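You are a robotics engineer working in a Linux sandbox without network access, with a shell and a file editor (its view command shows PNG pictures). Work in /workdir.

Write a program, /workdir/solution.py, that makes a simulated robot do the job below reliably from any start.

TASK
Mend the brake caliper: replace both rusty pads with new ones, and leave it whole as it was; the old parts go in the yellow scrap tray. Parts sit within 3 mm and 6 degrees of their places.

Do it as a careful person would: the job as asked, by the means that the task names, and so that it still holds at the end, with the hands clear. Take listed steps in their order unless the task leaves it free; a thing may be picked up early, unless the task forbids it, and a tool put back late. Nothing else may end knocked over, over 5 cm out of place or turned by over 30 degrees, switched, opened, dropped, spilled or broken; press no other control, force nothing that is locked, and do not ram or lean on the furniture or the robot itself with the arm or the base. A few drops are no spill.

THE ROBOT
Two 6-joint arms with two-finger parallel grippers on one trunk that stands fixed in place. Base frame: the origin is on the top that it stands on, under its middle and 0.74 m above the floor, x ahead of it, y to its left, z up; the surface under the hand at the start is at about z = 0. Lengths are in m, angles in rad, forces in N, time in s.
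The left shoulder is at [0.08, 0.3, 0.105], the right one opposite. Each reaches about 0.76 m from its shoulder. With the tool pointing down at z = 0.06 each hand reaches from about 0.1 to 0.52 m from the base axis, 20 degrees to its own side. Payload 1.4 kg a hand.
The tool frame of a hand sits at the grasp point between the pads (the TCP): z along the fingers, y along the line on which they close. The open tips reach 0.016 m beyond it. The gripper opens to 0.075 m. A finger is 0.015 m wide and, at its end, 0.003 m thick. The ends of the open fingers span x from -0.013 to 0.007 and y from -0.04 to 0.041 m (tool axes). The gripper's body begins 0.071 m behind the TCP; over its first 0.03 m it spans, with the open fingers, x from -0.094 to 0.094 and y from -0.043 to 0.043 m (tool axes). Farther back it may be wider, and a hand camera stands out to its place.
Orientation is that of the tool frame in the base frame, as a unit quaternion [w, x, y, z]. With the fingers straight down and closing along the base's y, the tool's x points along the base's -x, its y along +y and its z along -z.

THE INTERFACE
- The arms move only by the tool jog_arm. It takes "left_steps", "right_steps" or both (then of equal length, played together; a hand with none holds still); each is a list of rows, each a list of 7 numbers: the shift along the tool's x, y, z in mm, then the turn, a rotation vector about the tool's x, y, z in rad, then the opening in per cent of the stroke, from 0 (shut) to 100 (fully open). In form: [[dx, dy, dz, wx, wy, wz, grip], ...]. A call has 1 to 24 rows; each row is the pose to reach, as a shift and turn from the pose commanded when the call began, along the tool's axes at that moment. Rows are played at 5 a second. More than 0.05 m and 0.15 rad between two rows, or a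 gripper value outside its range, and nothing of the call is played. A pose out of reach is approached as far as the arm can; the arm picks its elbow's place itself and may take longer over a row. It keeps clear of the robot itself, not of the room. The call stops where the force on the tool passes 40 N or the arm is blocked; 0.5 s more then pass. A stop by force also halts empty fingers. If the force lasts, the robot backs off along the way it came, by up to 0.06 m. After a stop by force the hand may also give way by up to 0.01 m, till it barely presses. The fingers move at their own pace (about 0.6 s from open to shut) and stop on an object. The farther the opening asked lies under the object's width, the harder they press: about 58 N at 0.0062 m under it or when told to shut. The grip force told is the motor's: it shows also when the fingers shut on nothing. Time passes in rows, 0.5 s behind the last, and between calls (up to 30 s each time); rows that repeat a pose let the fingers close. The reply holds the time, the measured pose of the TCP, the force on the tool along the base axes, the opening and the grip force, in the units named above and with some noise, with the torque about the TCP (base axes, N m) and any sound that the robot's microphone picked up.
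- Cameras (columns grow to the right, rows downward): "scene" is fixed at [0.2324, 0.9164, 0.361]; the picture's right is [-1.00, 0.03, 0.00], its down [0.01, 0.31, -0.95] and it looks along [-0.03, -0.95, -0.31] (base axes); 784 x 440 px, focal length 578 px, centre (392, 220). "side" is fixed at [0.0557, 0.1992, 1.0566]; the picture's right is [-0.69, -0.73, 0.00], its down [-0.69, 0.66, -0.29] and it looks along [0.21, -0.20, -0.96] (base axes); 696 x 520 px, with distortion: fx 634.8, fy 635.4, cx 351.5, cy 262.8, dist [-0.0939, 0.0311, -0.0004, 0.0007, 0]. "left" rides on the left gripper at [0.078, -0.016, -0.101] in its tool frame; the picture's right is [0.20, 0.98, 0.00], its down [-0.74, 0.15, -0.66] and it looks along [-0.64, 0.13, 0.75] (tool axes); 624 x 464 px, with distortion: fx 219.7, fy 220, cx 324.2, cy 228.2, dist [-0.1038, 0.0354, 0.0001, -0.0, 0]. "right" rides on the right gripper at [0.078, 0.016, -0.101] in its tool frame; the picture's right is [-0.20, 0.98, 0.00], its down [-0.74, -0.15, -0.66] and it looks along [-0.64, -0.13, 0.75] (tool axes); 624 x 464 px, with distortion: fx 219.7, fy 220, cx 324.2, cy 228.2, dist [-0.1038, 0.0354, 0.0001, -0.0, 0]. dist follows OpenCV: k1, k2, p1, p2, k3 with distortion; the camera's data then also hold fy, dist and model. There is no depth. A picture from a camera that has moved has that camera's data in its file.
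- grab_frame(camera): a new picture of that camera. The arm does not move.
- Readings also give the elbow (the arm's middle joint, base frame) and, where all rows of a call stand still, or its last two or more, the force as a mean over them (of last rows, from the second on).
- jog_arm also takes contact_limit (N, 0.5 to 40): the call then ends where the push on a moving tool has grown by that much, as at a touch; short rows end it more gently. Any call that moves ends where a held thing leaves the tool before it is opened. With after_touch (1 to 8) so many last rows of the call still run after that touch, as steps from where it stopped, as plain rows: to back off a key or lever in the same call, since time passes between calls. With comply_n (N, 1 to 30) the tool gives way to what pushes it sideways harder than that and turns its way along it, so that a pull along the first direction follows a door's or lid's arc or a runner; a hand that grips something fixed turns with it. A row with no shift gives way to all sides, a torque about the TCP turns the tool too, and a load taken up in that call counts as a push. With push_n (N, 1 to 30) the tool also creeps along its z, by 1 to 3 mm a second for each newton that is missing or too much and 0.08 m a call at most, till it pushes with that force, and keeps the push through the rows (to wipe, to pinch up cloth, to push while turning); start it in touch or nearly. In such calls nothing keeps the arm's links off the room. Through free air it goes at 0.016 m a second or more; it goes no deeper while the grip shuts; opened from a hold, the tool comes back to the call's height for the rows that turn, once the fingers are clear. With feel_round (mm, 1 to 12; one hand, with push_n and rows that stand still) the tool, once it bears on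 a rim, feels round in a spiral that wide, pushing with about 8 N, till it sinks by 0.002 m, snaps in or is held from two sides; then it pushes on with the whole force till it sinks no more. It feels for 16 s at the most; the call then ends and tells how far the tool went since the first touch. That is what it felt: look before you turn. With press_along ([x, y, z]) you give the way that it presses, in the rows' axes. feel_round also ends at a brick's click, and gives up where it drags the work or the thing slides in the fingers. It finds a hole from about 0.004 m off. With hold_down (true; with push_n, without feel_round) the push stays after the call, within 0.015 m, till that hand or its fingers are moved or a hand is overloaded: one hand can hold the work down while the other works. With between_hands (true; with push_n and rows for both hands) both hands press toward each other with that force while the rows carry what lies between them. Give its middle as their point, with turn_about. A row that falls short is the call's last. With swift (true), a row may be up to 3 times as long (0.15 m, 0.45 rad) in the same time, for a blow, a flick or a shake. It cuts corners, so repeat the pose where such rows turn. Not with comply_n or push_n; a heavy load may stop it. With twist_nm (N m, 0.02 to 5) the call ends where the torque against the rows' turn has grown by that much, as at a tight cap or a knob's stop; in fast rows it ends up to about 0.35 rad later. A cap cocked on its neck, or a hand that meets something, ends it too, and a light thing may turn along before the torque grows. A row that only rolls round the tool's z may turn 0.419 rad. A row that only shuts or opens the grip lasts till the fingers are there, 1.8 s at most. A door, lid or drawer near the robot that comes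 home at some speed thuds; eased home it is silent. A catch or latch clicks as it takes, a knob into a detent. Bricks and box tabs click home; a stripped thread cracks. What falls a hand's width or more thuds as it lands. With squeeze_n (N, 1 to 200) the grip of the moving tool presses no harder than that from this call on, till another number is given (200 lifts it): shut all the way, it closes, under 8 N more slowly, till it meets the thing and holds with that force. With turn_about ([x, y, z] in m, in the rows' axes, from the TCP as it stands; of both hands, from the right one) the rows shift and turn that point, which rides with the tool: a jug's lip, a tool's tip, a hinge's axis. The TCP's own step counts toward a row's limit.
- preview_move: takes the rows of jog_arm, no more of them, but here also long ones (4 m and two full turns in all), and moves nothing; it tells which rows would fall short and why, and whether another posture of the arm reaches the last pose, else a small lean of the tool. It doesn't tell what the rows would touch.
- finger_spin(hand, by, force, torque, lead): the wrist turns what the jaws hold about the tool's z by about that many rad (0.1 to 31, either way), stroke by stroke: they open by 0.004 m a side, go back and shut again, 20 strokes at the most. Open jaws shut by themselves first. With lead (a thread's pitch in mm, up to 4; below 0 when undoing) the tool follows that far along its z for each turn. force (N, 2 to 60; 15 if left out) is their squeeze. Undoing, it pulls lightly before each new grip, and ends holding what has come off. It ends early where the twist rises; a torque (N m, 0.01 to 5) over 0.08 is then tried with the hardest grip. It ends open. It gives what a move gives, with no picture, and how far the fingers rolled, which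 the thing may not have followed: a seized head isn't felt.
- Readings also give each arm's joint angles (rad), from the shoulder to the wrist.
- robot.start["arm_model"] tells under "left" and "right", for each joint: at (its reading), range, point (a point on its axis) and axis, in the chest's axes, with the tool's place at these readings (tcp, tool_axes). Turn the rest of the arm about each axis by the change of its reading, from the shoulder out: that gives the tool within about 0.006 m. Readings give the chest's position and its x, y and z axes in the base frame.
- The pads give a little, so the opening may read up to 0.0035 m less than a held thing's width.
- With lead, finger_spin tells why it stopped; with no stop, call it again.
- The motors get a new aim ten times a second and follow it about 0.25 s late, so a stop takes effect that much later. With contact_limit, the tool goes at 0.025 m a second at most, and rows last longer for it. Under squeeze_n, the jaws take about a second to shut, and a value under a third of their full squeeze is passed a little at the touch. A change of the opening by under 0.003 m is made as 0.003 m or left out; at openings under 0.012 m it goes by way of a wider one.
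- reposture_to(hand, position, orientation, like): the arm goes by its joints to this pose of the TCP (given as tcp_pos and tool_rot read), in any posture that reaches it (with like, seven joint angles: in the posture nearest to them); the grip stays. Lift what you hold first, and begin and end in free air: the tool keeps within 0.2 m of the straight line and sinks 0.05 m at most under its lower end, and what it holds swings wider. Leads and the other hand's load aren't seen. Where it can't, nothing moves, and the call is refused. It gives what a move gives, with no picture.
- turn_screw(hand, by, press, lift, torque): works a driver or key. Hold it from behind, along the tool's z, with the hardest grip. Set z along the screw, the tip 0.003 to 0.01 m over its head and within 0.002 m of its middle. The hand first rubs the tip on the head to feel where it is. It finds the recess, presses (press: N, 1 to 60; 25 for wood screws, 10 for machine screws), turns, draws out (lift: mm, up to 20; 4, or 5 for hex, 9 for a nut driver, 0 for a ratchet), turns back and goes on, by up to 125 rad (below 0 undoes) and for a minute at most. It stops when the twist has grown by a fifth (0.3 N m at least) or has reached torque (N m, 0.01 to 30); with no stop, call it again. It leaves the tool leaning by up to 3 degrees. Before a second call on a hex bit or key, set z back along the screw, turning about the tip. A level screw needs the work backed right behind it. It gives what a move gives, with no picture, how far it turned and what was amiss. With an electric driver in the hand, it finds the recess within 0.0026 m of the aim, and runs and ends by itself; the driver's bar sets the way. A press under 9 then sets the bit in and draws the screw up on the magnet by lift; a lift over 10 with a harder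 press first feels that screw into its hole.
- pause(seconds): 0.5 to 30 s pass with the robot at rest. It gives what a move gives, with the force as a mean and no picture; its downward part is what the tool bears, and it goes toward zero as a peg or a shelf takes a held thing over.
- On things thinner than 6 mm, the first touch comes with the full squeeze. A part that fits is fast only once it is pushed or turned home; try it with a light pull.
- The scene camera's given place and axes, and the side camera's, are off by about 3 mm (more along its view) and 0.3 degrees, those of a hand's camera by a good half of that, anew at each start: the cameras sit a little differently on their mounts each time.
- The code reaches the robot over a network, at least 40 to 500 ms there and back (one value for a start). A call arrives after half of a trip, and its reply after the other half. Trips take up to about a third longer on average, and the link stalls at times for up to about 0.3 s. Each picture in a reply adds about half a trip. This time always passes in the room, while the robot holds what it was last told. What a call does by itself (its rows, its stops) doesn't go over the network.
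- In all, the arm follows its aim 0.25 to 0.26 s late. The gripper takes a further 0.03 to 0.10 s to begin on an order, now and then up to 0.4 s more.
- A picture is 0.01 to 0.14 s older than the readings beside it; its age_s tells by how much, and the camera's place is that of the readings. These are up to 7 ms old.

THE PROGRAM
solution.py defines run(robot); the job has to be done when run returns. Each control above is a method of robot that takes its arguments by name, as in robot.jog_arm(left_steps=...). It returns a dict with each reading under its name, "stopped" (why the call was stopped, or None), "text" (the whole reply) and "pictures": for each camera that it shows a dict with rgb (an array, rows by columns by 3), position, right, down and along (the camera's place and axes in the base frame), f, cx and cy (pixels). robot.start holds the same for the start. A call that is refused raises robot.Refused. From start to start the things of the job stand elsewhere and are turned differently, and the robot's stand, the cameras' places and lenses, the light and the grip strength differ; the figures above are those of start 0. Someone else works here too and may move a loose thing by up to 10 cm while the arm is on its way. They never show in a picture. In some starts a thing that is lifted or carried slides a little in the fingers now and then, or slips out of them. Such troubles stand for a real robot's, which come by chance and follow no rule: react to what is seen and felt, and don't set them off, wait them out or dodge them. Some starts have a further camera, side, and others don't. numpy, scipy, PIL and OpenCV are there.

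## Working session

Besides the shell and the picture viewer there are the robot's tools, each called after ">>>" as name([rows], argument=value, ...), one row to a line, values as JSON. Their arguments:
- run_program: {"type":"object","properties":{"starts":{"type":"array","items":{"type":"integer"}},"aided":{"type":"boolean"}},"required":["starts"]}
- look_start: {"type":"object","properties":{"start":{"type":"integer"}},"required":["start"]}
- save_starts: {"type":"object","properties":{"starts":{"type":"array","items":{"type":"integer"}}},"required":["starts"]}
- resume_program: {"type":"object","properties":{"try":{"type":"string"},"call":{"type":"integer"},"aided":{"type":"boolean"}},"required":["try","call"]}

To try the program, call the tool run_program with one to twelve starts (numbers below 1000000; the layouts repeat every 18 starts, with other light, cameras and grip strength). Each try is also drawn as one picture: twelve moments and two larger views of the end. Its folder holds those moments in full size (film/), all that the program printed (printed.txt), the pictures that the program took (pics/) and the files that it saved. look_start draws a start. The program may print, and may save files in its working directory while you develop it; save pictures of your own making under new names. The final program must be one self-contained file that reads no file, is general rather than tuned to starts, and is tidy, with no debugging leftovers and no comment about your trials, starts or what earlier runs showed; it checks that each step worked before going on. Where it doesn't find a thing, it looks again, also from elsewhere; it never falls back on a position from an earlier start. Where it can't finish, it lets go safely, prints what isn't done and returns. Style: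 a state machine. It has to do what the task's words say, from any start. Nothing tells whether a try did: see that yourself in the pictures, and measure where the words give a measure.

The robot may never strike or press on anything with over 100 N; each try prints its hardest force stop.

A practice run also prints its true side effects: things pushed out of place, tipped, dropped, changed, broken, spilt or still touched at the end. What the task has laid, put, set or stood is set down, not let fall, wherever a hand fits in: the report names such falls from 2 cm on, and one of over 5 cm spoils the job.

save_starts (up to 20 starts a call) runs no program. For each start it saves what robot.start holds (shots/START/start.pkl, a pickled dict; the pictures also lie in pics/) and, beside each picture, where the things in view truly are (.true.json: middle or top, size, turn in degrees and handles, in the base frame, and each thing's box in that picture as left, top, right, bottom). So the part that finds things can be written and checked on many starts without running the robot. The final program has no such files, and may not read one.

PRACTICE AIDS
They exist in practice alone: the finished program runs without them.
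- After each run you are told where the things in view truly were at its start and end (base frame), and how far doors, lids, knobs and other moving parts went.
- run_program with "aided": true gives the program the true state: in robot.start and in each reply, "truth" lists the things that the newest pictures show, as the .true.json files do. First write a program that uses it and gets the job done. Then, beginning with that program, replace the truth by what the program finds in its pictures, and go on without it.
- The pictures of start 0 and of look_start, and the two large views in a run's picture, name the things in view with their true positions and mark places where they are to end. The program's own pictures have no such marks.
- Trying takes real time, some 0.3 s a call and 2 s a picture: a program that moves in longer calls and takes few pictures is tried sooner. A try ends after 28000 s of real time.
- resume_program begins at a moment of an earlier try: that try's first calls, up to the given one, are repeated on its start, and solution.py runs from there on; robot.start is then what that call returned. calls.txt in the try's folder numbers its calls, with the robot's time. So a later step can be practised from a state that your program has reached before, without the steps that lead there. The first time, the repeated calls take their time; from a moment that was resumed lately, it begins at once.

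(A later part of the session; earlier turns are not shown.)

```bash
cd /workdir && cat src/f_job.py
```

```text
# --------------------------------------------------------------------------- the job

TILT = 30                         # of the left hand at the caliper
TOUCH = (-2, 0, 10)               # where the fingers take a thing, in the tool frame
PARKED = 70.5                     # how far a pin is drawn to clear the pads and still hang in its lug
HARDEST = 24                      # newtons on a pin
FOOTPRINT = 42                    # radius of the bare table that a part is set down on
FAIR = 6                          # the ease that is good enough
PATIENCE = 32                     # grasps and troubles before the job is given up

Grip = namedtuple('Grip', 'arm pose opening width squeeze')


def head_grip(arm, tilt):
    """The fingers on two flats of a pin's head; the steeper they stand, the farther from the lug."""
    return Grip(arm, tool_at((1.2 + .15 * tilt, 0, 0), 0, tilt, (-1.5, 0, 8)), 30, 13.5, 200)


def bar_grip(arm, heading, tilt):
    """The fingers on the ends of the spring's bar, as deep as the table allows."""
    return Grip(arm, tool_at((0, 0, 12.5), heading, tilt, (-1, 0, 7.5)), 64, 50, 20)


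def plate_grip(arm, heading, tilt=TILT):
    """The fingers on both faces of a pad's back plate, under its notch."""
    return Grip(arm, tool_at((2.5, 0, 58), heading, tilt, TOUCH), 24, 5, 200)


def side_grip(arm, heading, tilt):
    """The fingers on both sides of a pad: on the plate if they come from its back, else on the lining."""
    from_back = (heading == 0) == (tilt > 0)
    return Grip(arm, tool_at((3 if from_back else 14, 0, 32), heading, tilt, TOUCH), STROKE, 64, 200)


def end_grip(arm, from_back, heading):
    """The fingers square to a pad, on the top and the foot of its plate or of its lining."""
    face = at(3, 0, 31.5, pitch=-90) if from_back else at(14, 0, 21, pitch=90)
    return Grip(arm, face @ tool_at((0, 0, 0), heading, 0, TOUCH), STROKE, 63 if from_back else 42, 200)


def takes(grip, frames):
    """Whether a grip is meant for a part in these poses: the wide ones are for lying pads, the others for the rest."""
    return (grip.opening == STROKE) == ((frames[..., 2, 2] < .7) & (abs(frames[..., 2, 0]) > .7))


def pin_in_lug(side, drawn):
    """The pose of a pin that is drawn so far, drooping once it is out of the far lug, and the point it hangs by."""
    lug = at(x=27 + max(drawn, 0))
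    return PIN_SEATS[side] @ at(x=-drawn) @ lug @ at(pitch=-3 * (drawn > 50)) @ inverse(lug), lug


class Job:
    """The state machine. Each state does one step, checks it, and returns the next state."""

    def __init__(self, robot):
        belief = Belief()
        self.left, self.right = self.arms = [Arm(robot, side, belief) for side in ('left', 'right')]
        self.bench = Bench(belief)
        add = self.bench.add
        self.caliper = caliper = add('caliper', CALIPER, RED)
        self.tray, self.holder = add('tray', TRAY, YELLOW), add('holder', HOLDER, DARK)
        self.spring = add('spring', SPRING, STEEL, 'seated', IN_SLOT, caliper, SPRING_SEAT)
        self.pins = {side: add('pin', PIN, YELLOW, 'seated', IN_LUG, caliper, PIN_SEATS[side]) for side in SIGNS}
        self.old_pads = {side: add('old pad', OLD_PAD, RUST, 'seated', IN_SLOT, caliper, PAD_SEATS[side])
                         for side in SIGNS}
        self.new_pads = {side: add('new pad', NEW_PAD, BLUE, 'holder', IN_SLOT, self.holder, HOLDER_SEATS[side])
                         for side in SIGNS}
        self.part = self.side = self.goal = None    # the part at hand, its side of the caliper, where it is to go
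        self.grip = self.spots = None               # how it is held, and where it may be set down on its way
        self.tried = []                             # the grips tried since the last one that held
        self.patience = self.patience_at_grasp = PATIENCE

    # ---- looking

    def make_way(self, arm):
        """Take the other arm out of this one's way."""
        other = self.right if arm is self.left else self.left
        if distance(other.pose, other.away) > 50:
            other.travel(other.away)

    def go(self, arm, goal):
        self.make_way(arm)
        arm.travel(goal, CARRY if arm.load and self.part is not self.spring else CRUISE)

    def reaches(self, arm, goal):
        self.make_way(arm)
        return arm.reaches(goal)

    def seats(self, thing):
        """The places made for a thing, to which it may have gone back."""
        if thing.body is PIN:
            return [('ajar', IN_LUG, self.caliper, *pin_in_lug(self.side, drawn)) for drawn in range(0, 81, 8)]
        if thing.body is SPRING:
            return [('ajar', ON_PADS, self.caliper, SPRING_SEAT @ at(0, y, 12 + abs(roll) / 7, roll=roll) @ at(z=-12), at(z=12))
                    for y, roll in [(0, 0)] + [(s * y, s * roll) for s in SIGNS for y in (4, 8) for roll in (1, 10, 18)]]
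        if thing is not self.part:
            return []
        seats = [('seated', IN_SLOT, self.caliper, PAD_SEATS[self.side])]
        return seats + [('holder', IN_SLOT, self.holder, HOLDER_SEATS[self.side])] * (thing.body is NEW_PAD)

    def look_at(self, place, size, turn=0):
        """Look at a place from an arm's side, or turned from it, and take bearings from the big things in sight."""
        arm = self.left if place[1] > -40 or self.left.load else self.right
        heading = np.degrees(np.arctan2(*(place - arm.pivots[0, :2])[::-1])) + turn
        tools = [at(*place, yaw=heading) @ tool_at((10 - 3 * tilt - size / 4, 0, max(z, CARRY * bool(arm.load))), 0, tilt)
                 for tilt, z in ((20, 190), (8, CRUISE), (35, 190))]
        tool = max(tools, key=lambda tool: min(arm.margin(tool), FAIR))
        if arm.margin(tool) > -2 and self.reaches(arm, tool):
            self.go(arm, tool)
        view = arm.look()
        for base in sorted((self.caliper, self.tray, self.holder), key=lambda base: distance(base.pose, arm.pose)):
            if base.known and distance(base.pose, arm.pose) < 330:
                self.bench.track(arm, view, base, .55)
        return arm, view

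    def find(self, thing, near):
        """Look for a thing from three sides and then all over the table, with a closer look at what may be it."""
        near = np.array(near, float)
        others = sorted(np.mgrid[190:331:140, -340:461:160].reshape(2, -1).T, key=lambda p: np.hypot(*(near - p)))
        turns = np.roll((0, -45, 45), len(self.tried))
        for place, turn in [(near, turn) for turn in turns] + [(place, 0) for place in others]:
            for _ in range(2):
                arm, view = self.look_at(place, thing.body.radius, turn)
                guesses = self.bench.discover(arm, view, thing, near)
                if self.bench.identify(arm, view, thing, self.seats(thing) + guesses):
                    return
                likely = apply(guesses[0].local, thing.body.middle)[:2] if guesses else place
                if np.hypot(*(likely - place)) < 20:
                    break
                place = likely
        thing.is_now('lost', ON_TABLE, None, at(*near))
        raise Trouble(f'the {thing.name} is not to be found')

    def see(self, arm, thing, good=.4):
        """Look at a thing afresh, and at what it rests in; what is not there any more counts as lost."""
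        view, base = arm.look(), thing.parent or thing
        if not self.bench.track(arm, view, base):
            missing = base
        elif thing is not base and not self.bench.sight(arm, view, thing, good):
            missing = thing
        else:
            return
        if missing is not self.caliper:
            missing.lose()
        raise Trouble(f'the {missing.name} is not where it was')

    def see_held(self, target=None):
        """Look at how the part sits in the fingers, and at where it is to go."""
        arm = self.grip.arm
        view = arm.look()
        if not self.bench.follow(arm, view, self.part):
            raise Trouble(f'the {self.part.name} is not in the fingers as it was')
        log('    in hand', show(offset(inverse(self.part.pivot) @ self.grip.pose @ self.part.local @ self.part.pivot, np.eye(4))), round(arm.width, 1))  #D
        if target and not self.bench.track(arm, view, target):
            if target is not self.caliper:
                target.lose()
            raise Trouble(f'the {target.name} is not where it was')
        return view

    # ---- planning

    def misses(self, grip):
        return sum(other.arm is grip.arm and np.allclose(other.pose, grip.pose) for other in self.tried)

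    def first_to_reach(self, grips, frames):
        """The first of the grips that can easily hold the part at all of these poses, or else the last."""
        return next((grip for grip in grips[:-1] if grip.arm.margin(np.array(frames) @ grip.pose).min() > FAIR
                     and self.misses(grip) < 2 and self.reaches(grip.arm, frames[-1] @ grip.pose)), grips[-1])

    def grips(self):
        """The grips with which the part at hand can be put in its place, the usual one first, and all its grips."""
        if self.part.body is PIN:
            stroke = [self.caliper.pose @ PIN_SEATS[self.side] @ end for end in (at(), at(x=-PARKED - 12, pitch=-6))]
            return [self.first_to_reach([head_grip(self.left, tilt) for tilt in (30, 22, 15, 8)], stroke)], []
        if self.part.body is SPRING:
            way_in = [self.caliper.pose @ SPRING_SEAT @ at(z=z) for z in (60, 0)]
            return ([self.first_to_reach([bar_grip(self.left, -90, tilt) for tilt in (15, 22, 30)], way_in)],
                    [bar_grip(*how) for how in itertools.product(self.arms, (-90, 90), (10, 25))])
        every = [plate_grip(*how) for how in itertools.product(self.arms, (-90, 90), range(0, 41, 10))]
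        every += [side_grip(*how) for how in itertools.product(self.arms, (0, 180), (-80, -55, -45, 45, 60, 100))]
        every += [end_grip(*how) for how in itertools.product(self.arms, (True, False), (-90, 90))]
        final = [plate_grip(self.left, 90 * self.side)]
        return final + [grip for grip in every if grip.arm is self.left and self.part.body is OLD_PAD], every

    def plan_stopover(self, now, final, every):
        """The best of the grips now for putting the part where a final grip can take it, and the spots for that.

        Where no grip leads there easily, those spots count too, for less, from which further grips do.
        """
        part, ease = self.part, self.bench.ease
        spots, room = self.bench.free_spots(part, FOOTPRINT, self.caliper.pose[0, 3] + 40)

        def narrowed(grip, worth):
            return np.minimum(worth, ease(part, grip, spots, worth > 0))

        worth = narrowed(final[0], room * takes(final[0], spots))
        for stopovers in range(3):
            if stopovers:
                onward = [np.minimum(room, .7 * narrowed(other, worth).max()) * takes(other, spots) for other in every]
                worth = np.max([worth] + [narrowed(*pair) for pair in zip(every, onward)], axis=0)
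            plans = [(grip, first, narrowed(grip, worth)) for grip, first in now]
            grip, first, best = max(plans, key=lambda plan: min(plan[1], plan[2].max()) + .01 * plan[2].max())
            if min(first, best.max()) > min(FAIR, .9 * max(first for _, first in now)):
                break
        score = (12 * np.log(best.clip(.1, 2.5 * FAIR)) + 4 * (best > FAIR + 1) + .1 * room.clip(max=40)
                 - .02 * np.linalg.norm(spots[:, :3, 3] - part.pose[:3, 3], axis=1))
        log('stopover', grip.arm.side, first, best.max(), stopovers, best[score.argmax()], room[score.argmax()])  #D
        return grip, [spots[k] for k in np.argsort(-score) if best[k] > max(min(best.max(), FAIR) / 2, 0)]

    # ---- handling

    def grasp(self, grip):
        """Come down on the part, looking on the way, and shut the fingers on it."""
        arm, part = grip.arm, self.part
        heights = (30, 0) if part.parent is self.caliper else (85, 30, 0)
        for loose in (part, part.parent):
            if loose not in (None, self.caliper):
                loose.doubt()
        arm.opening = grip.opening
        self.tried.append(grip)
        self.go(arm, at(z=heights[0]) @ part.pose @ grip.pose)
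        for height in heights:
            if height < heights[0]:
                arm.glide(at(z=height + 22) @ part.pose @ grip.pose, at(z=height) @ part.pose @ grip.pose)
            self.see(arm, part, .3)
            arm.settle(at(z=height) @ part.pose @ grip.pose, .7 + height / 15)
        if distance(arm.pose, part.pose @ grip.pose) > 4:
            raise Trouble(f'the hand does not get down to the {part.name}')
        arm.set_opening(0, squeeze_n=grip.squeeze)
        log('grasp', part.name, arm.width, show(offset(arm.pose, part.pose @ grip.pose)))  #D
        if abs(arm.width - grip.width) > 3 + .06 * grip.width:
            self.let_go(arm, grip.opening)
            raise Trouble(f'the fingers missed the {part.name}')
        plumb = at(*TOUCH, pitch=np.degrees(np.arctan2(-arm.pose[2, 0], -arm.pose[2, 2])))
        part.is_now('held', IN_FINGERS, arm, inverse(grip.pose), grip.pose @ plumb)
        self.grip, self.tried, arm.load = grip, [], arm.width
        self.patience_at_grasp = self.patience = self.patience - 1

    def lower(self, goal, beyond, step=9):
        """Lower the part to the goal and beyond, till it bears; returns how far above the goal it stays."""
        arm, part = self.grip.arm, self.part
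        height = reached = part.pose[2, 3] - goal[2, 3]
        while height > -beyond and reached - height < 3.5:
            height = max(height - np.clip(height - 3, 2.5, step), -beyond)
            arm.glide(at(z=height) @ goal @ inverse(part.local))
            *aside, reached = part.pose[:3, 3] - goal[:3, 3]
            arm.trim[:2] -= .5 * np.clip(aside, -2, 2)
            log('  lower', round(height), show(offset(part.pose, goal)), arm.reply[arm.side + '_force'])  #D
        return reached

    @staticmethod
    def let_go(arm, opening):
        """Take the pressure off, open the fingers and go up."""
        arm.load = None
        arm.glide(arm.pose)
        arm.set_opening(opening)
        arm.glide(at(z=35) @ arm.pose)

    def tool_for(self, frame):
        """The tool pose that brings the held part to a pose in the caliper's frame."""
        return self.caliper.pose @ frame @ inverse(self.part.local)

    def bring_in(self, way_in):
        """Carry the part over the caliper, and look at both at each pose of the way in."""
        arm, first = self.left, self.tool_for(way_in[0])
        if distance(arm.pose, first) > 40:
            self.go(arm, first)
        for frame in way_in:
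            if distance(arm.pose, self.tool_for(frame)) > 3:
                arm.glide(self.tool_for(frame))
            self.see_held(self.caliper)
            arm.settle(self.tool_for(frame))

    def drawn(self):
        """How far the pin at hand is out of its seat."""
        return -(inverse(self.caliper.pose @ PIN_SEATS[self.side]) @ self.part.pose)[0, 3]

    def pin_tool(self, drawn):
        return self.tool_for(PIN_SEATS[self.side] @ at(x=-drawn))

    def slide_pin(self, target, hardest):
        """Slide the held pin along its holes, pressing as hard as that takes; returns whether it clicked home."""
        arm, force, clicked = self.grip.arm, 0., False
        sign = np.sign(target - self.drawn())
        direction = -sign * self.caliper.pose[:3, 0]
        for _ in range(60):
            goal = self.drawn() + sign * min(5, sign * (target - self.drawn()))
            arm.glide(self.pin_tool(goal), force=force * direction)
            lag = sign * (goal - self.drawn())
            log(f'  slide {goal:.0f} F{force:.1f}', show(offset(arm.pose, self.pin_tool(goal))), arm.reply[arm.side + '_force'], arm.heard, true_pin(self, self.side))  #D
            if sign * (target - self.drawn()) < 1 or (force >= hardest and lag > 1) or clicked:
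                break
            clicked = bool(arm.heard) and goal < 4
            force = 0 if lag < -4 else np.clip(force + lag / arm.give(direction), 0, hardest)
        arm.glide(self.pin_tool(self.drawn() - .3 * sign * force))
        return clicked

    def release_pin(self, least, most):
        """Let go of the pin, and see that it is drawn as far as it should be."""
        self.unload()
        self.see(self.grip.arm, self.part)
        log('released', self.drawn(), true_pin(self, self.side))  #D
        if not least < self.drawn() < most:
            raise Trouble(f'the pin is not {self.goal} as it should be')
        self.part.place = self.goal

    # ---- states

    def survey(self):
        """Find the cameras' places on the hands, then the caliper, the tray and the holder."""
        for arm in self.arms:
            for heading in (0, 40, -40):
                arm.travel(tool_at((280, 300 * arm.sign, 150), heading, 8))
                if arm.calibrate(arm.look()):
                    break
        for thing, near in ((self.caliper, (290, 100)), (self.tray, (260, 300)), (self.holder, (250, -170))):
            if not thing.known:
                self.find(thing, near)
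                if np.hypot(*(thing.pose[:2, 3] - near)) > 60:
                    self.look_at(thing.pose[:2, 3], thing.body.radius)
        return self.choose

    def steps(self):
        """The steps that count now, in their order: the parts, where they are to go, and the state that puts them."""
        refit = any(pad.place != 'seated' for pad in self.new_pads.values())
        spring = {0: self.spring}
        return ([(self.pins, 'parked', self.park_pin)] * (refit or self.spring.place != 'seated')
                + [(spring, 'table', self.set_down)] * refit
                + [(self.old_pads, 'tray', self.lay_in_tray), (self.new_pads, 'seated', self.seat_pad),
                   (spring, 'seated', self.seat_spring), (self.pins, 'seated', self.press_pin)])

    def choose(self):
        """Go on with the first step that is still to do; but a second trouble in one hold ends that hold."""
        if self.part and self.part.place == 'held' and self.patience <= max(self.patience_at_grasp - 2, 0):
            return self.unload
        if self.patience <= 0:
            return self.withdraw
        if not self.caliper.known:
            return self.survey
        for parts, self.goal, put in self.steps():
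            for self.side, self.part in parts.items():
                if self.part.place == 'held':
                    return put if self.spots is None else self.set_down
                if self.part.place != self.goal:
                    return self.take if self.part.known else self.look_for
        return self.withdraw

    def look_for(self):
        thing = self.part if self.part.place == 'lost' else self.part.parent
        self.find(thing, thing.pose[:2, 3] if thing.left_at is None else thing.left_at)
        if thing.body is OLD_PAD and self.bench.lies_in(thing, self.tray):
            thing.is_now('tray', LYING, self.tray, inverse(self.tray.pose) @ thing.pose)
        log('found', thing.name, thing.place, show(offset(thing.pose, np.eye(4))), true_things(self, TRUE_NAMES[thing.name]))  #D
        return self.choose

    def take(self):
        """Pick the part up: as it is needed if that can be done, else for a stopover on the table."""
        part, (final, every) = self.part, self.grips()
        in_caliper = part.parent is self.caliper
        if part is self.spring and not in_caliper and part.pose[:2, 1] @ (self.left.pivots[0] - part.pose[:3, 3])[:2] < 0:
            part.local = part.local @ at(yaw=180)

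        rated = [(grip, self.bench.ease(part, grip, part.pose[None], takes(grip, part.pose))[0]
                  / max(self.misses(grip), 1) ** 2) for grip in final + every]
        rated = [(final[0], EASY)] if in_caliper else [entry for entry in rated if entry[1] > 0]
        while rated:
            direct = [entry for entry in rated if entry[1] >= FAIR and any(entry[0] is grip for grip in final)]
            if direct and self.goal != 'table':
                grip, self.spots = max(direct, key=lambda entry: entry[1])[0], None
            else:
                grip, self.spots = self.plan_stopover(rated, final, every)
            if in_caliper or self.reaches(grip.arm, part.pose @ grip.pose):
                break
            rated = [entry for entry in rated if entry[0] is not grip]
        else:
            part.lose()
            raise Trouble(f'there is no way to take the {part.name}')
        self.grasp(grip)
        if part.body is not PIN:
            height = 76 if in_caliper and part is not self.spring else 28
            grip.arm.glide(*(at(z=height * k / 3) @ grip.arm.pose for k in (1, 2, 3)))
            self.see_held()
        return self.choose

    def park_pin(self):
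        for hardest in (HARDEST, 4, 4, 4):
            self.slide_pin(PARKED, hardest)
            self.see_held(self.caliper)
            self.grip.arm.settle(self.pin_tool(self.drawn()))
            log('drawn', self.drawn(), true_pin(self, self.side))  #D
            if abs(self.drawn() - PARKED) < 1.5:
                break
        self.release_pin(PARKED - 3, PARKED + 5)
        return self.choose

    def press_pin(self):
        """Press the pin home; where it jams on the way, draw it back and line it up anew."""
        for _ in range(3):
            self.grip.arm.settle(self.pin_tool(self.drawn()))
            clicked = self.slide_pin(-15, HARDEST)
            if clicked or self.drawn() < 3:
                break
            self.slide_pin(min(self.drawn() + 12, PARKED), HARDEST)
            self.see_held(self.caliper)
        self.release_pin(-5, 5 if clicked else 3.5)
        return self.choose

    def set_down(self):
        """Put the part on the first of its spots that shows bare table."""
        arm, part = self.grip.arm, self.part
        while self.spots:
            spot = self.spots.pop(0)
            under = at(*apply(spot, part.body.middle)[:2], yaw=yaw_of(spot))
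            log('spot', under[:2, 3], yaw_of(spot), spot[2, 2])  #D
            if not self.reaches(arm, spot @ inverse(part.local)):
                self.spots = [other for other in self.spots if distance(spot, other) + 2 * angle(spot, other) > 50]
                continue
            self.go(arm, at(z=45) @ spot @ inverse(part.local))
            view = arm.look()
            self.bench.follow(arm, view, part)
            if self.bench.is_bare(arm, view, under[:3, 3], FOOTPRINT):
                arm.settle(at(z=40) @ spot @ inverse(part.local), 1)
                self.lower(spot, 14, 12)
                slack = ON_TABLE if part is self.spring else STANDING if spot[2, 2] > .9 else LYING
                part.is_now('table', slack, None, spot, inverse(spot) @ under)
                self.let_go(arm, self.grip.opening + 2)
                self.see(arm, part)
                return self.choose
            self.spots = [other for other in self.spots if distance(spot, other) > FOOTPRINT]
        raise Trouble(f'there is no room for the {part.name}')

    def lay_in_tray(self):
        """Put the pad's foot on the tray's floor, leaning far over, so that it lies down as the fingers leave."""
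        arm, pad, tray = self.left, self.part, self.tray
        if tray.known:
            self.go(arm, tool_at((*tray.pose[:2, 3] + (10, -20), 185), -60, 15))
            tray.doubt()
            self.see_held(tray)
        else:
            self.find(tray, tray.pose[:2, 3])
        other = self.old_pads[-self.side]
        taken = (inverse(tray.pose) @ other.pose @ at(*pad.body.middle))[1, 3] if other.place == 'tray' else -self.side
        options = []
        for x, y, yaw, way, lean in itertools.product((-20, 0, 20), (30, 45), range(0, 360, 15), SIGNS, (45, 60, 90)):
            foot = at(x, -np.sign(taken) * y, 4, yaw=yaw) @ at(x=-25 * way)
            options.append([foot @ at(pitch=way * degrees) @ at(x=-15 * (way > 0)) for degrees in (lean, 90)])
        options = np.array(options)
        held, frames = self.grip._replace(pose=inverse(pad.local)), tray.pose @ options[:, 0]
        ease = np.minimum(self.bench.ease(pad, held, frames),
                          self.bench.gaps(pad, frames @ held.pose @ at(z=-35), held.opening))
        score = ease.clip(max=2 * FAIR) - 6 * options[:, 0, 2, 2] + .1 * abs(options[:, 0, 1, 3])
        for leaning, flat in options[[k for k in np.argsort(-score) if ease[k] > 0]]:
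            if self.reaches(arm, tray.pose @ leaning @ inverse(pad.local)):
                break
        else:
            raise Trouble('the hand cannot get into the tray')
        log('tray', ease.max(), leaning[2, 2])  #D
        self.go(arm, at(z=45) @ tray.pose @ leaning @ inverse(pad.local))
        self.see_held(tray)
        arm.glide(at(z=20) @ tray.pose @ leaning @ inverse(pad.local))
        arm.settle(at(z=20) @ tray.pose @ leaning @ inverse(pad.local), 1)
        self.lower(tray.pose @ leaning, 14)
        pad.is_now('tray', LYING, tray, flat @ at(z=-8), at(*pad.body.middle, pitch=90))
        arm.load = None
        arm.set_opening(self.grip.opening + 6)
        arm.glide(arm.pose @ at(z=-35), at(z=40) @ arm.pose @ at(z=-35))
        view = arm.look()
        self.bench.track(arm, view, tray)
        log('laid', true_things(self, 'rusty pad'))  #D
        if not (self.bench.track(arm, view, pad) and self.bench.lies_in(pad, tray)):
            pad.lose()
        return self.choose

    def seat_pad(self):
        """Bring the pad's foot into the pocket clear of the wall, then along the wall past the disc and down."""
        arm, pad, seat = self.left, self.part, PAD_SEATS[self.side]
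        self.bring_in([seat @ at(x=4, z=z) for z in (76, 58, 53)])
        for x, y in ((4, 0), (5, 2.3), (5, -2.3), (4, 4.5), (4, -4.5)):
            arm.settle(self.tool_for(seat @ at(x, y, 53)))
            if self.lower(self.caliper.pose @ seat @ at(x, y, 42), 0, 3) < 2.5:
                arm.glide(self.tool_for(seat @ at(-2.5, y, 42.5)))
                if all(self.lower(self.caliper.pose @ seat @ at(out, y, z), 6 * (z == 0), step) < 3
                       for out, z, step in ((-1.5, 35, 3), (0, 0, 9))):
                    break
            arm.glide(self.tool_for(seat @ at(1, y, 48)), self.tool_for(seat @ at(x, y, 53)))
            log('CAUGHT', x, y)  #D
        else:
            arm.glide(self.tool_for(seat @ at(x=2, z=76)))
            pad.doubt()
            raise Trouble('the new pad does not go in')
        pad.is_now('seated', IN_SLOT, self.caliper, seat)
        self.let_go(arm, 20)
        self.see(arm, pad)
        log('fitted', show(offset(pad.local, seat)), true_things(self, 'new blue pad'))  #D
        return self.choose

    def seat_spring(self):
        arm, spring = self.left, self.spring
        self.bring_in([SPRING_SEAT @ at(z=z) for z in (28, 10)])
        self.lower(self.caliper.pose @ SPRING_SEAT, 6)
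        spring.is_now('ajar', ON_PADS, self.caliper, SPRING_SEAT, at(z=12))
        self.let_go(arm, 62)
        self.see(arm, spring)
        self.go(arm, self.caliper.pose @ tool_at((-20, 0, 140), 0, 15))
        self.see(arm, spring)
        error = offset(spring.local, SPRING_SEAT)
        log('spring', show(error), true_things(self, 'pad spring'))  #D
        if (np.abs(error) > in_radians((2, 1.8, 1.5, 4, 3, 4))).any():
            raise Trouble('the spring does not lie in the notches')
        spring.place = 'seated'
        return self.choose

    def regroup(self):
        """After a trouble: note what has left the fingers, and raise the empty hands."""
        for arm in self.arms:
            if self.part and self.part.parent is arm and not arm.load:
                self.part.lose()
            if not arm.load and arm.pose[2, 3] < CRUISE:
                arm.glide(at(z=20) @ arm.pose)
        return self.choose

    def unload(self):
        """Let go safely: leave a pin in its lug, and put anything else on the table."""
        part = self.part
        if part.body is PIN:
            part.is_now('ajar', IN_LUG, self.caliper, *pin_in_lug(self.side, self.drawn()))
            self.let_go(self.grip.arm, self.grip.opening)
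            return self.choose
        held = self.grip._replace(pose=inverse(part.local))
        self.spots = self.plan_stopover([(held, EASY)], *self.grips())[1]
        self.spots = self.spots or self.plan_stopover([(held, EASY)], [held], [])[1]
        return self.set_down

    def withdraw(self):
        for arm in self.arms:
            self.make_way(arm)
        return self.report

    def report(self):
        undone = [part.name for parts, goal, _ in self.steps()[-4:] for part in parts.values() if part.place != goal]
        print('Not done, as these are not in their places: ' + ', '.join(undone) + '.' if undone else
              'Both pads are replaced, and the caliper is whole again.')


def run(robot):
    job = Job(robot)
    state = job.survey
    while state:
        log('==', state.__name__, job.part and job.part.name, job.side, LAST['r'].get('clock')) if state != job.choose else save(False)  #D
        try:
            state = state()
        except (Trouble, robot.Refused, np.linalg.LinAlgError) as trouble:
            log('TROUBLE', trouble, true_things(job, TRUE_NAMES[job.part.name]) if job.part else '')  #D
            print(f'Trouble: {trouble}.')
            job.patience -= 1
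            state = job.regroup if job.patience > -6 else job.report
    save()  #D
```

```bash
cd /workdir && cat src/c_vision.py src/y_test.py src/z_debug.py; ls runs
```

```text
# ---------------------------------------------------------------------------- vision
# Poses are in the camera's frame here; a scene is a list of (body, pose).

Fit = namedtuple('Fit', 'pose quality count information')
OWN_FACES = 10000


class View:
    """A picture with its lens and the colour features of its pixels."""

    def __init__(self, picture):
        self.image = picture['rgb'].astype(np.float32) / 255
        self.size = np.array(self.image.shape[1::-1])
        self.lens = np.array([[picture['f'], 0, picture['cx'] - .5],
                              [0, picture.get('fy', picture['f']), picture['cy'] - .5], [0, 0, 1]])
        self.distortion = np.array(picture.get('dist', np.zeros(5)), float)
        soft = cv2.GaussianBlur(self.image, (0, 0), .6) + .03
        r, g, b = cv2.split(soft)
        self.features = np.dstack([(r - g) / (r + g), (g - b) / (g + b), np.log(soft.max(2))])
        like = np.dstack([np.exp(-.5 * (((self.features - colour) / spread) ** 2).sum(2)) / spread.prod() ** .5
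                          for colour, spread in zip(COLOUR, SPREAD)])
        self.classes = like / (like.max(2, keepdims=True) + .05)

    def project(self, points):
        x = points[..., :2] / np.maximum(points[..., 2:], 1)
        r2 = np.minimum((x ** 2).sum(-1, keepdims=True), 6)
        k1, k2, p1, p2, k3 = self.distortion
        x = (x * (1 + r2 * (k1 + r2 * (k2 + r2 * k3)))
             + 2 * x[..., :1] * x[..., 1:] * [p1, p2] + (r2 + 2 * x ** 2) * [p2, p1])
        return x * self.lens.diagonal()[:2] + self.lens[:2, 2]

    def rays(self, pixels):
        x = cv2.undistortPointsIter(np.asarray(pixels, float).reshape(-1, 1, 2), self.lens, self.distortion,
                                    None, None, (cv2.TERM_CRITERIA_COUNT, 20, 0)).reshape(-1, 2)
        return np.c_[x, np.ones(len(x))]

    def shows(self, pixels, margin=3):
        return ((pixels > margin) & (pixels < self.size - 1 - margin)).all(-1)

    def likeness(self, points, materials):
        """How well the picture shows these materials at the points (any leading axes), from 0 to 1."""
        pixels = self.project(points)
        column, row = np.moveaxis(np.clip(pixels + .5, 0, self.size - 1).astype(int), -1, 0)
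        weights = np.bincount(materials)[materials] ** -.5
        return np.where(self.shows(pixels, 0), self.classes[row, column, materials], .3) @ weights / weights.sum()


def cast(scene, rays):
    """Depth, material and face number of what each ray meets first."""
    depth, material, face = np.full(len(rays), np.inf), np.full(len(rays), TABLE), np.full(len(rays), -1)
    for number, (body, frame) in enumerate(scene):
        d, m, f = body.cast(frame, rays)
        nearer = d < depth
        depth[nearer], material[nearer], face[nearer] = d[nearer], m[nearer], f[nearer] + OWN_FACES * number
    return depth, material, face


def visible_edges(view, body, frame, others):
    """The body's edge points in sight, their pixels and normals, and the materials on either side."""
    scene = [(body, frame)] + others
    points, sight = apply(frame, body.points), body.points - inverse(frame)[:3, 3]
    front_a, front_b = (body.normals_a * sight).sum(1) < 0, (body.normals_b * sight).sum(1) < 0
    sharp = (body.normals_a * body.normals_b).sum(1) < .88
    pixels = view.project(points)
    keep = np.flatnonzero(((front_a != front_b) | (front_a & sharp)) & view.shows(pixels) & (points[:, 2] > 20))
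    keep = keep[cast(scene, points[keep] / points[keep, 2:])[0] > points[keep, 2] - .4]
    if len(keep) < 10:
        return None
    pixels = pixels[keep]
    tangents = view.project(points[keep] + .1 * body.directions[keep] @ frame[:3, :3].T) - pixels
    normals = tangents[:, ::-1] * [1, -1] / (np.linalg.norm(tangents, axis=1, keepdims=True) + 1e-12)
    _, material, face = cast(scene, view.rays(np.vstack([pixels - 1.5 * normals, pixels + 1.5 * normals])))
    material, face = material.reshape(2, -1).T, face.reshape(2, -1).T
    real = (face[:, 0] != face[:, 1]) & (material < HAND).all(1)
    return (body.points[keep][real], pixels[real], normals[real], material[real]) if real.sum() >= 10 else None


def find_steps(view, pixels, normals, materials, reach):
    """Per edge point: the way along its normal to the step in colour, its strength, and if two materials meet."""
    ways = np.arange(-reach - 1, reach + 1.01, .5)
    lines = pixels[:, None] + ways[:, None] * normals[:, None]
    grids = [(lines + side * normals[:, None, ::-1] * [1, -1]).astype(np.float32) for side in (-1, 0, 1)]
    features, colours = (sum(cv2.remap(image, grid, None, cv2.INTER_LINEAR, borderMode=cv2.BORDER_REPLICATE)
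                             for grid in grids) / 3 for image in (view.features, view.image))
    ways = ways[2:-2]
    size = np.linalg.norm(colours[:, 3:-1] - colours[:, 1:-3], axis=2)
    scale = np.array([1, 1, .25])
    wanted = (COLOUR[materials[:, 1]] - COLOUR[materials[:, 0]]) * scale
    contrast = np.linalg.norm(wanted, axis=1, keepdims=True)
    agreement = np.einsum('nkc,nc->nk', (features[:, 4:] - features[:, :-4]) * scale, wanted / (contrast + 1e-9))
    distinct = contrast > .15
    score = np.where(distinct, np.sqrt(np.maximum(agreement, 0) * size), size / 2)
    rows = np.arange(len(pixels))
    best = (score * np.exp(-.5 * (ways / (.9 * reach)) ** 2)).argmax(1)
    for climb in (True, True, False):
        best = np.clip(best, 1, len(ways) - 2)
        before, peak, after = around = np.stack([size[rows, best + k] for k in (-1, 0, 1)])
        if climb:
            best += around.argmax(0) - 1
    way = ways[best] + .25 * np.clip((after - before) / np.maximum(2 * peak - before - after, 1e-6), -1, 1)
    strength = np.clip((score[rows, best] - .015) / .06, 0, 1) * (peak >= np.maximum(before, after))
    return way, strength, distinct[:, 0]


def centred_offset(body, frame, origin):
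    """The offset between two poses of a body, taken at its middle."""
    return offset(frame @ at(*body.middle), origin @ at(*body.middle))


def fit(view, body, frame, others, expected, covariance, reaches=(8, 5, 3, 2, 2)):
    """Move a body from frame until its edges lie on the picture's, held near `expected` by the covariance."""
    prior = np.linalg.inv(covariance)
    for reach in reaches:
        edges = visible_edges(view, body, frame, others)
        if edges is None:
            return Fit(frame, 0., 0, np.zeros((6, 6)))
        local, pixels, normals, materials = edges
        way, strength, distinct = find_steps(view, pixels, normals, materials, reach)
        strength = strength * np.where(distinct, 1, .5 if reach <= 3 else 0)
        goals = pixels + way[:, None] * normals
        for step in range(4):
            points, centre = apply(frame, local), apply(frame, body.middle)
            pixels = view.project(points)
            misses = ((goals - pixels) * normals).sum(1)
            slopes = np.stack([((view.project(points + .01 * axis) - pixels) * normals).sum(1) / .01
                               for axis in np.eye(3)], 1)
            slopes = np.hstack([slopes, np.cross(points - centre, slopes)])
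            tolerance = max(.5, .4 * reach / (1 + step))
            weighted = slopes.T * strength / (1 + (misses / tolerance) ** 2) ** 2 / (4 * tolerance) ** 2
            information = weighted @ slopes
            change = np.linalg.solve(information + prior,
                                     weighted @ misses - prior @ centred_offset(body, frame, expected))
            frame = nudged(frame @ at(*body.middle), change) @ at(*-body.middle)
    matched = (np.abs(misses) < 1) & (strength > .2)
    return Fit(frame, matched[distinct].sum() / max(distinct.sum(), 10), matched.sum(), information)


def template(view, body, frame, others, rim=True, samples=500):
    """Points and materials of the body's surface in sight, and of a rim of its background."""
    corners = view.project(apply(frame, body.corners))
    border = .12 * np.ptp(corners, axis=0)
    low, high = np.maximum(corners.min(0) - border, 0), np.minimum(corners.max(0) + border, view.size - 1)
    if (high - low).min() < 4:
        return None
    pitch = max(1., np.sqrt((high - low).prod() / samples))
    columns, rows = np.meshgrid(np.arange(low[0], high[0], pitch), np.arange(low[1], high[1], pitch))
    rays = view.rays(np.c_[columns.ravel(), rows.ravel()])
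    depth, material, face = cast([(body, frame)] + others, rays)
    own = (face >= 0) & (face < OWN_FACES)
    if own.sum() < 15:
        return None
    grown = cv2.dilate(own.reshape(rows.shape).astype(np.uint8), np.ones((5, 5))).ravel() > 0
    around = grown & (face < 0) & rim
    depth[around] = np.median(depth[own])
    keep = own | around
    return rays[keep] * depth[keep, None], material[keep]


def search(view, body, guesses, shifts, others, rim=True):
    """Each guess with the shift that matches the picture's colours best, as (likeness, pose), best first."""
    found = []
    for guess in guesses:
        pattern = template(view, body, guess, others, rim)
        if pattern is not None:
            scores = view.likeness(pattern[0] + shifts[:, None], pattern[1])
            found.append((scores.max(), at(*shifts[scores.argmax()]) @ guess))
    return sorted(found, key=lambda entry: -entry[0])


class Fall:
    """Finds a part that has fallen and may rest any way round, on the table or on other things.

    Its poses are in the base frame. Each counts by how much better it explains the picture than the known scene does.
    """

    def __init__(self, view, camera, body, others):
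        self.view, self.camera, self.body = view, camera, body
        self.points, self.normals, self.materials = body.skin(600)
        self.random = np.random.default_rng(0)
        columns, rows = np.meshgrid(*(np.arange(.5, size, 2) for size in view.size))
        self.depth, behind = (cv2.resize(layer.reshape(rows.shape).astype(np.float32), tuple(view.size), None, 0, 0, 0)
                              for layer in cast(others, view.rays(np.dstack([columns, rows])))[:2])
        known = np.take_along_axis(view.classes, behind.astype(int)[..., None], 2)
        self.gain = (view.classes - known) / (view.classes + known + .2)
        above = inverse(at(z=9000, roll=180)) @ camera
        x, y = np.mgrid[0:600:2, -500:500:2]
        supports = [(other, above @ frame) for other, frame in others if HAND not in other.materials]
        drops = cast(supports, np.dstack([x, -y, 0 * x + 9000]).reshape(-1, 3) / 9000)[0]
        self.relief = cv2.erode(9000 - drops.clip(max=9000).reshape(x.shape), np.ones((3, 3)))

    def ground(self, points):
        """Height of the known things under these points, less their outermost 2 mm."""
        cells = np.clip((points[..., :2] + (1, 501)) / 2, 0, np.array(self.relief.shape) - 1).astype(int)
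        return self.relief[cells[..., 0], cells[..., 1]]

    def in_line(self, spot):
        """The places on the way from a spot on the table to the camera where the part would find support."""
        start = np.array([*spot, self.body.middle[2]])
        sight = self.camera[:3, 3] - start
        line = start + np.arange(5 - start[2], 130 - start[2], 4)[:, None] * sight / sight[2]
        return line[line[:, 2] < self.ground(line[:, None] + grid(12, 4)).max(1) + self.body.middle[2] + 8, :2]

    def drop(self, frames):
        """Lower the part from these poses until it touches; returns how much of the picture each explains."""
        points = self.points @ frames[:, :3, :3].swapaxes(1, 2) + frames[:, None, :3, 3]
        frames[:, 2, 3] += (self.ground(points) - points[..., 2]).max(1)
        seen = (inverse(self.camera) @ frames).swapaxes(1, 2)
        points = self.points @ seen[:, :3, :3] + seen[:, 3:, :3]
        size = -((self.normals @ seen[:, :3, :3]) * points).sum(2) / (points ** 2).sum(2) ** 1.5
        pixels = self.view.project(points)
        column, row = np.moveaxis(np.clip(pixels + .5, 0, self.view.size - 1).astype(int), -1, 0)
        shown = self.view.shows(pixels, 0) & (size > 0) & (points[..., 2] < self.depth[row, column] + 4)
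        return (size * shown * self.gain[row, column, self.materials]).sum(1)

    def shaken(self, frames, shift, turn):
        """The poses, each moved at random about the part's middle."""
        frames = frames @ at(*self.body.middle)
        turns, shifts = self.random.normal(size=(2, len(frames), 3))
        frames[:, :3, :3] = Rotation.from_rotvec(turns * np.radians(turn)).as_matrix() @ frames[:, :3, :3]
        frames[:, :3, 3] += shifts * shift
        return frames @ at(*-self.body.middle)

    def poses(self, places, rests):
        """Distinct poses near these places that explain some of the picture, best first."""
        frames = self.random.choice([at(yaw=yaw) @ rest for yaw in range(0, 360, 10) for rest in rests], 2500)
        frames[:, :2, 3] += self.random.choice(places, len(frames))
        frames = np.vstack([self.shaken(frames, self.body.radius / 5, turn) for turn in (10, 35)])
        frames = frames[np.argsort(-self.drop(frames))[:64]]
        for scale in np.geomspace(1, .15, 10):
            trials = np.stack([frames] + [self.shaken(frames, 5 * scale, 9 * scale) for _ in range(15)], 1)
            scores = self.drop(trials.reshape(-1, 4, 4)).reshape(len(frames), -1)
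            frames = trials[np.arange(len(frames)), scores.argmax(1)]
        found = []
        for score, frame in sorted(zip(scores.max(1), frames), key=lambda entry: -entry[0]):
            if score > 0 and all(angle(frame, other) > 25 or distance(frame, other) > 25 for other in found):
                found.append(frame)
        return found


def grid(span, pitch):
    """Level shifts within a square."""
    steps = np.arange(-(span // pitch), span // pitch + 1) * pitch
    return np.array([[x, y, 0.] for x in steps for y in steps])




class DropJob(Job):
    """practice harness: open the fingers now and then"""
    drops = 0
    def see_held(self, target=None):
        if not hasattr(self, 'rng'):
            self.rng = np.random.default_rng(int(abs(self.holder.pose[0, 3] * 1000)))
        part, arm = self.part, self.grip.arm
        over = distance(part.pose, self.caliper.pose @ at(z=90)) < 45
        if part.body is not PIN and self.drops < 5 and (over or part.pose[2, 3] < 110) and self.rng.random() < (.25 if over else .12):
            self.drops += 1
            log('##### DROP', part.name, show(offset(inverse(self.caliper.pose) @ part.pose, np.eye(4))))
            opening, arm.load = arm.load + 14, None
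            arm.set_opening(opening)
            self.patience += 2
            raise Trouble('dropped')
        return Job0.see_held(self, target)
Job0, Job = Job, DropJob


import pickle, time
np.set_printoptions(precision=2, suppress=True, linewidth=200)
OUT = open('out.txt', 'w'); NOTES = []; VIEWS = []; T0 = time.process_time()
def log(*a): print(*[round(float(x), 2) if isinstance(x, (float, np.floating)) else x for x in a], file=OUT, flush=True)
def show(e): return '[' + ' '.join(f'{x:.1f}' for x in np.r_[e[:3], np.degrees(e[3:])]) + ']'
_look = Arm.look
def look(self):
    v = _look(self); v.number = len(VIEWS); VIEWS.append(dict(side=self.side, camera=self.camera, width=self.width, mount=self.mount)); return v
Arm.look = look
BODIES = dict(CALIPER=CALIPER, HOLDER=HOLDER, TRAY=TRAY, OLD_PAD=OLD_PAD, NEW_PAD=NEW_PAD, PIN=PIN, SPRING=SPRING, F0=FINGERS[-1], F1=FINGERS[1], PALM=PALM)
def bname(b): return next((k for k, v in BODIES.items() if v is b), None)
def note(bench, arm, view, thing, expected, result, others, good):
    e = offset(arm.camera @ result.pose, arm.camera @ expected)
    t = template(view, thing.body, result.pose, others, False)
    like = view.likeness(*t) if t else -1
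    log(f'  #{view.number} n{len(NOTES)} {thing.name} q{result.quality:.2f} n{result.count} l{like:.2f}', show(e), '' if result.quality >= good else 'BAD')
    NOTES.append(dict(view=view.number, name=thing.name, place=thing.place, body=bname(thing.body), pose=result.pose, expected=expected, q=result.quality, others=[(bname(b), T) for b, T in others], camera=arm.camera, d=arm.offsets.copy()))
LAST = {}
_read = Arm.read
def read(self, reply):
    _read(self, reply); LAST['r'] = reply
    if ' (row ' in reply.get('text', ''): log('TEXT', next(l for l in reply['text'].split('\n') if ' (row ' in l)[:260])
    if 'truth' in reply and 'c' not in LAST:
        c = [t for t in things_of(reply) if t['name'] == 'pad spring']
        if c: LAST['c'] = np.array([*c[0]['centre'][:2], 0]) * 1000
Arm.read = read
def things_of(r):
    t = r.get('truth', []); return t['things'] if isinstance(t, dict) else t
def true_things(job, name):
    return [((np.array(t['centre']) * 1000 - LAST.get('c', 0)).round().astype(int).tolist(), t['yaw'], t['tilt']) for t in things_of(LAST['r']) if t['name'] == name]
def true_pin(job, side):
    return [(-c[0] - 8, c[1] - 24 * side, c[2], y + 90, t - 90) for c, y, t in true_things(job, 'pad pin') if abs(c[1] - 24 * side) < 24]
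TRUE_NAMES = {'pin': 'pad pin', 'spring': 'pad spring', 'old pad': 'rusty pad', 'new pad': 'new blue pad', 'tray': 'yellow scrap tray', 'holder': 'pad holder', 'caliper': 'x'}
def save(end=True):
    if end: log('cpu', time.process_time() - T0, 'clock', LAST['r'].get('clock'))
    pickle.dump((VIEWS, NOTES), open('log.pkl', 'wb'))
002_start0
003_start0
004_start13
004_start3
004_start4
004_start9
005_start0
006_start0
007_start0
008_start0
009_start0
010_start0
011_start0
012_start1
012_start4
012_start8
013_start1
013_start2
013_start4
013_start8
014_start1
014_start2
014_start4
014_start8
015_start2
016_start8
017_start1
017_start2
017_start3
017_start4
017_start5
017_start6
018_start10
018_start11
018_start12
018_start13
018_start2
018_start6
018_start7
018_start9
019_start9
020_start10
020_start14
020_start15
020_start16
020_start17
020_start9
021_start17
022_start9
023_start0
023_start5
024_start14
024_start17
024_start3
024_start9
025_start14
025_start17
025_start3
025_start9
```

```bash
cd /workdir && grep -n -E "TROUBLE|^==|^bare|^spot|^stopover|preview" runs/025_start14/out.txt | tail -70 | cut -c1-200
```

```text
552:== set_down new pad -1 544.2
553:spot [200. -80.] 90.0 0.0
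554:TROUBLE the left hand cannot reach a place [([-152, -105, 50], -76.0, 90), ([22, -219, 43], -80.0, 0)]
555:== regroup new pad -1 544.2
556:== unload new pad -1 544.2
557:stopover left 25 9.92 1 9.92 109.44
558:== set_down new pad -1 544.2
559:spot [200. -80.] 90.0 0.0
560:TROUBLE the left hand cannot reach a place [([-152, -105, 50], -76.0, 90), ([22, -219, 43], -80.0, 0)]
561:== regroup new pad -1 544.2
562:== unload new pad -1 544.2
563:stopover left 25 9.92 1 9.92 109.44
564:== set_down new pad -1 544.2
565:spot [200. -80.] 90.0 0.0
566:TROUBLE the left hand cannot reach a place [([-152, -105, 50], -76.0, 90), ([22, -219, 43], -80.0, 0)]
567:== regroup new pad -1 544.2
568:== unload new pad -1 544.2
569:stopover left 25 9.92 1 9.92 109.44
570:== set_down new pad -1 544.2
571:spot [200. -80.] 90.0 0.0
572:TROUBLE the left hand cannot reach a place [([-152, -105, 50], -76.0, 90), ([22, -219, 43], -80.0, 0)]
573:== regroup new pad -1 544.2
574:== unload new pad -1 544.2
575:stopover left 25 9.92 1 9.92 109.44
576:== set_down new pad -1 544.2
577:spot [200. -80.] 90.0 0.0
578:TROUBLE the left hand cannot reach a place [([-152, -105, 50], -76.0, 90), ([22, -219, 43], -80.0, 0)]
579:== regroup new pad -1 544.2
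580:== unload new pad -1 544.2
581:stopover left 25 9.92 1 9.92 109.44
582:== set_down new pad -1 544.2
583:spot [200. -80.] 90.0 0.0
584:TROUBLE the left hand cannot reach a place [([-152, -105, 50], -76.0, 90), ([22, -219, 43], -80.0, 0)]
585:== regroup new pad -1 544.2
586:== unload new pad -1 544.2
587:stopover left 25 9.92 1 9.92 109.44
588:== set_down new pad -1 544.2
589:spot [200. -80.] 90.0 0.0
590:TROUBLE the left hand cannot reach a place [([-152, -105, 50], -76.0, 90), ([22, -219, 43], -80.0, 0)]
591:== regroup new pad -1 544.2
592:== unload new pad -1 544.2
593:stopover left 25 9.92 1 9.92 109.44
594:== set_down new pad -1 544.2
595:spot [200. -80.] 90.0 0.0
596:TROUBLE the left hand cannot reach a place [([-152, -105, 50], -76.0, 90), ([22, -219, 43], -80.0, 0)]
597:== regroup new pad -1 544.2
598:== unload new pad -1 544.2
599:stopover left 25 9.92 1 9.92 109.44
600:== set_down new pad -1 544.2
601:spot [200. -80.] 90.0 0.0
602:TROUBLE the left hand cannot reach a place [([-152, -105, 50], -76.0, 90), ([22, -219, 43], -80.0, 0)]
603:== regroup new pad -1 544.2
604:== unload new pad -1 544.2
605:stopover left 25 9.92 1 9.92 109.44
606:== set_down new pad -1 544.2
607:spot [200. -80.] 90.0 0.0
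608:TROUBLE the left hand cannot reach a place [([-152, -105, 50], -76.0, 90), ([22, -219, 43], -80.0, 0)]
609:== regroup new pad -1 544.2
610:== unload new pad -1 544.2
611:stopover left 25 9.92 1 9.92 109.44
612:== set_down new pad -1 544.2
613:spot [200. -80.] 90.0 0.0
614:TROUBLE the left hand cannot reach a place [([-152, -105, 50], -76.0, 90), ([22, -219, 43], -80.0, 0)]
615:== regroup new pad -1 544.2
616:== unload new pad -1 544.2
617:stopover left 25 9.92 1 9.92 109.44
618:== set_down new pad -1 544.2
619:spot [200. -80.] 90.0 0.0
620:TROUBLE the left hand cannot reach a place [([-152, -105, 50], -76.0, 90), ([22, -219, 43], -80.0, 0)]
621:== report new pad -1 544.2
```

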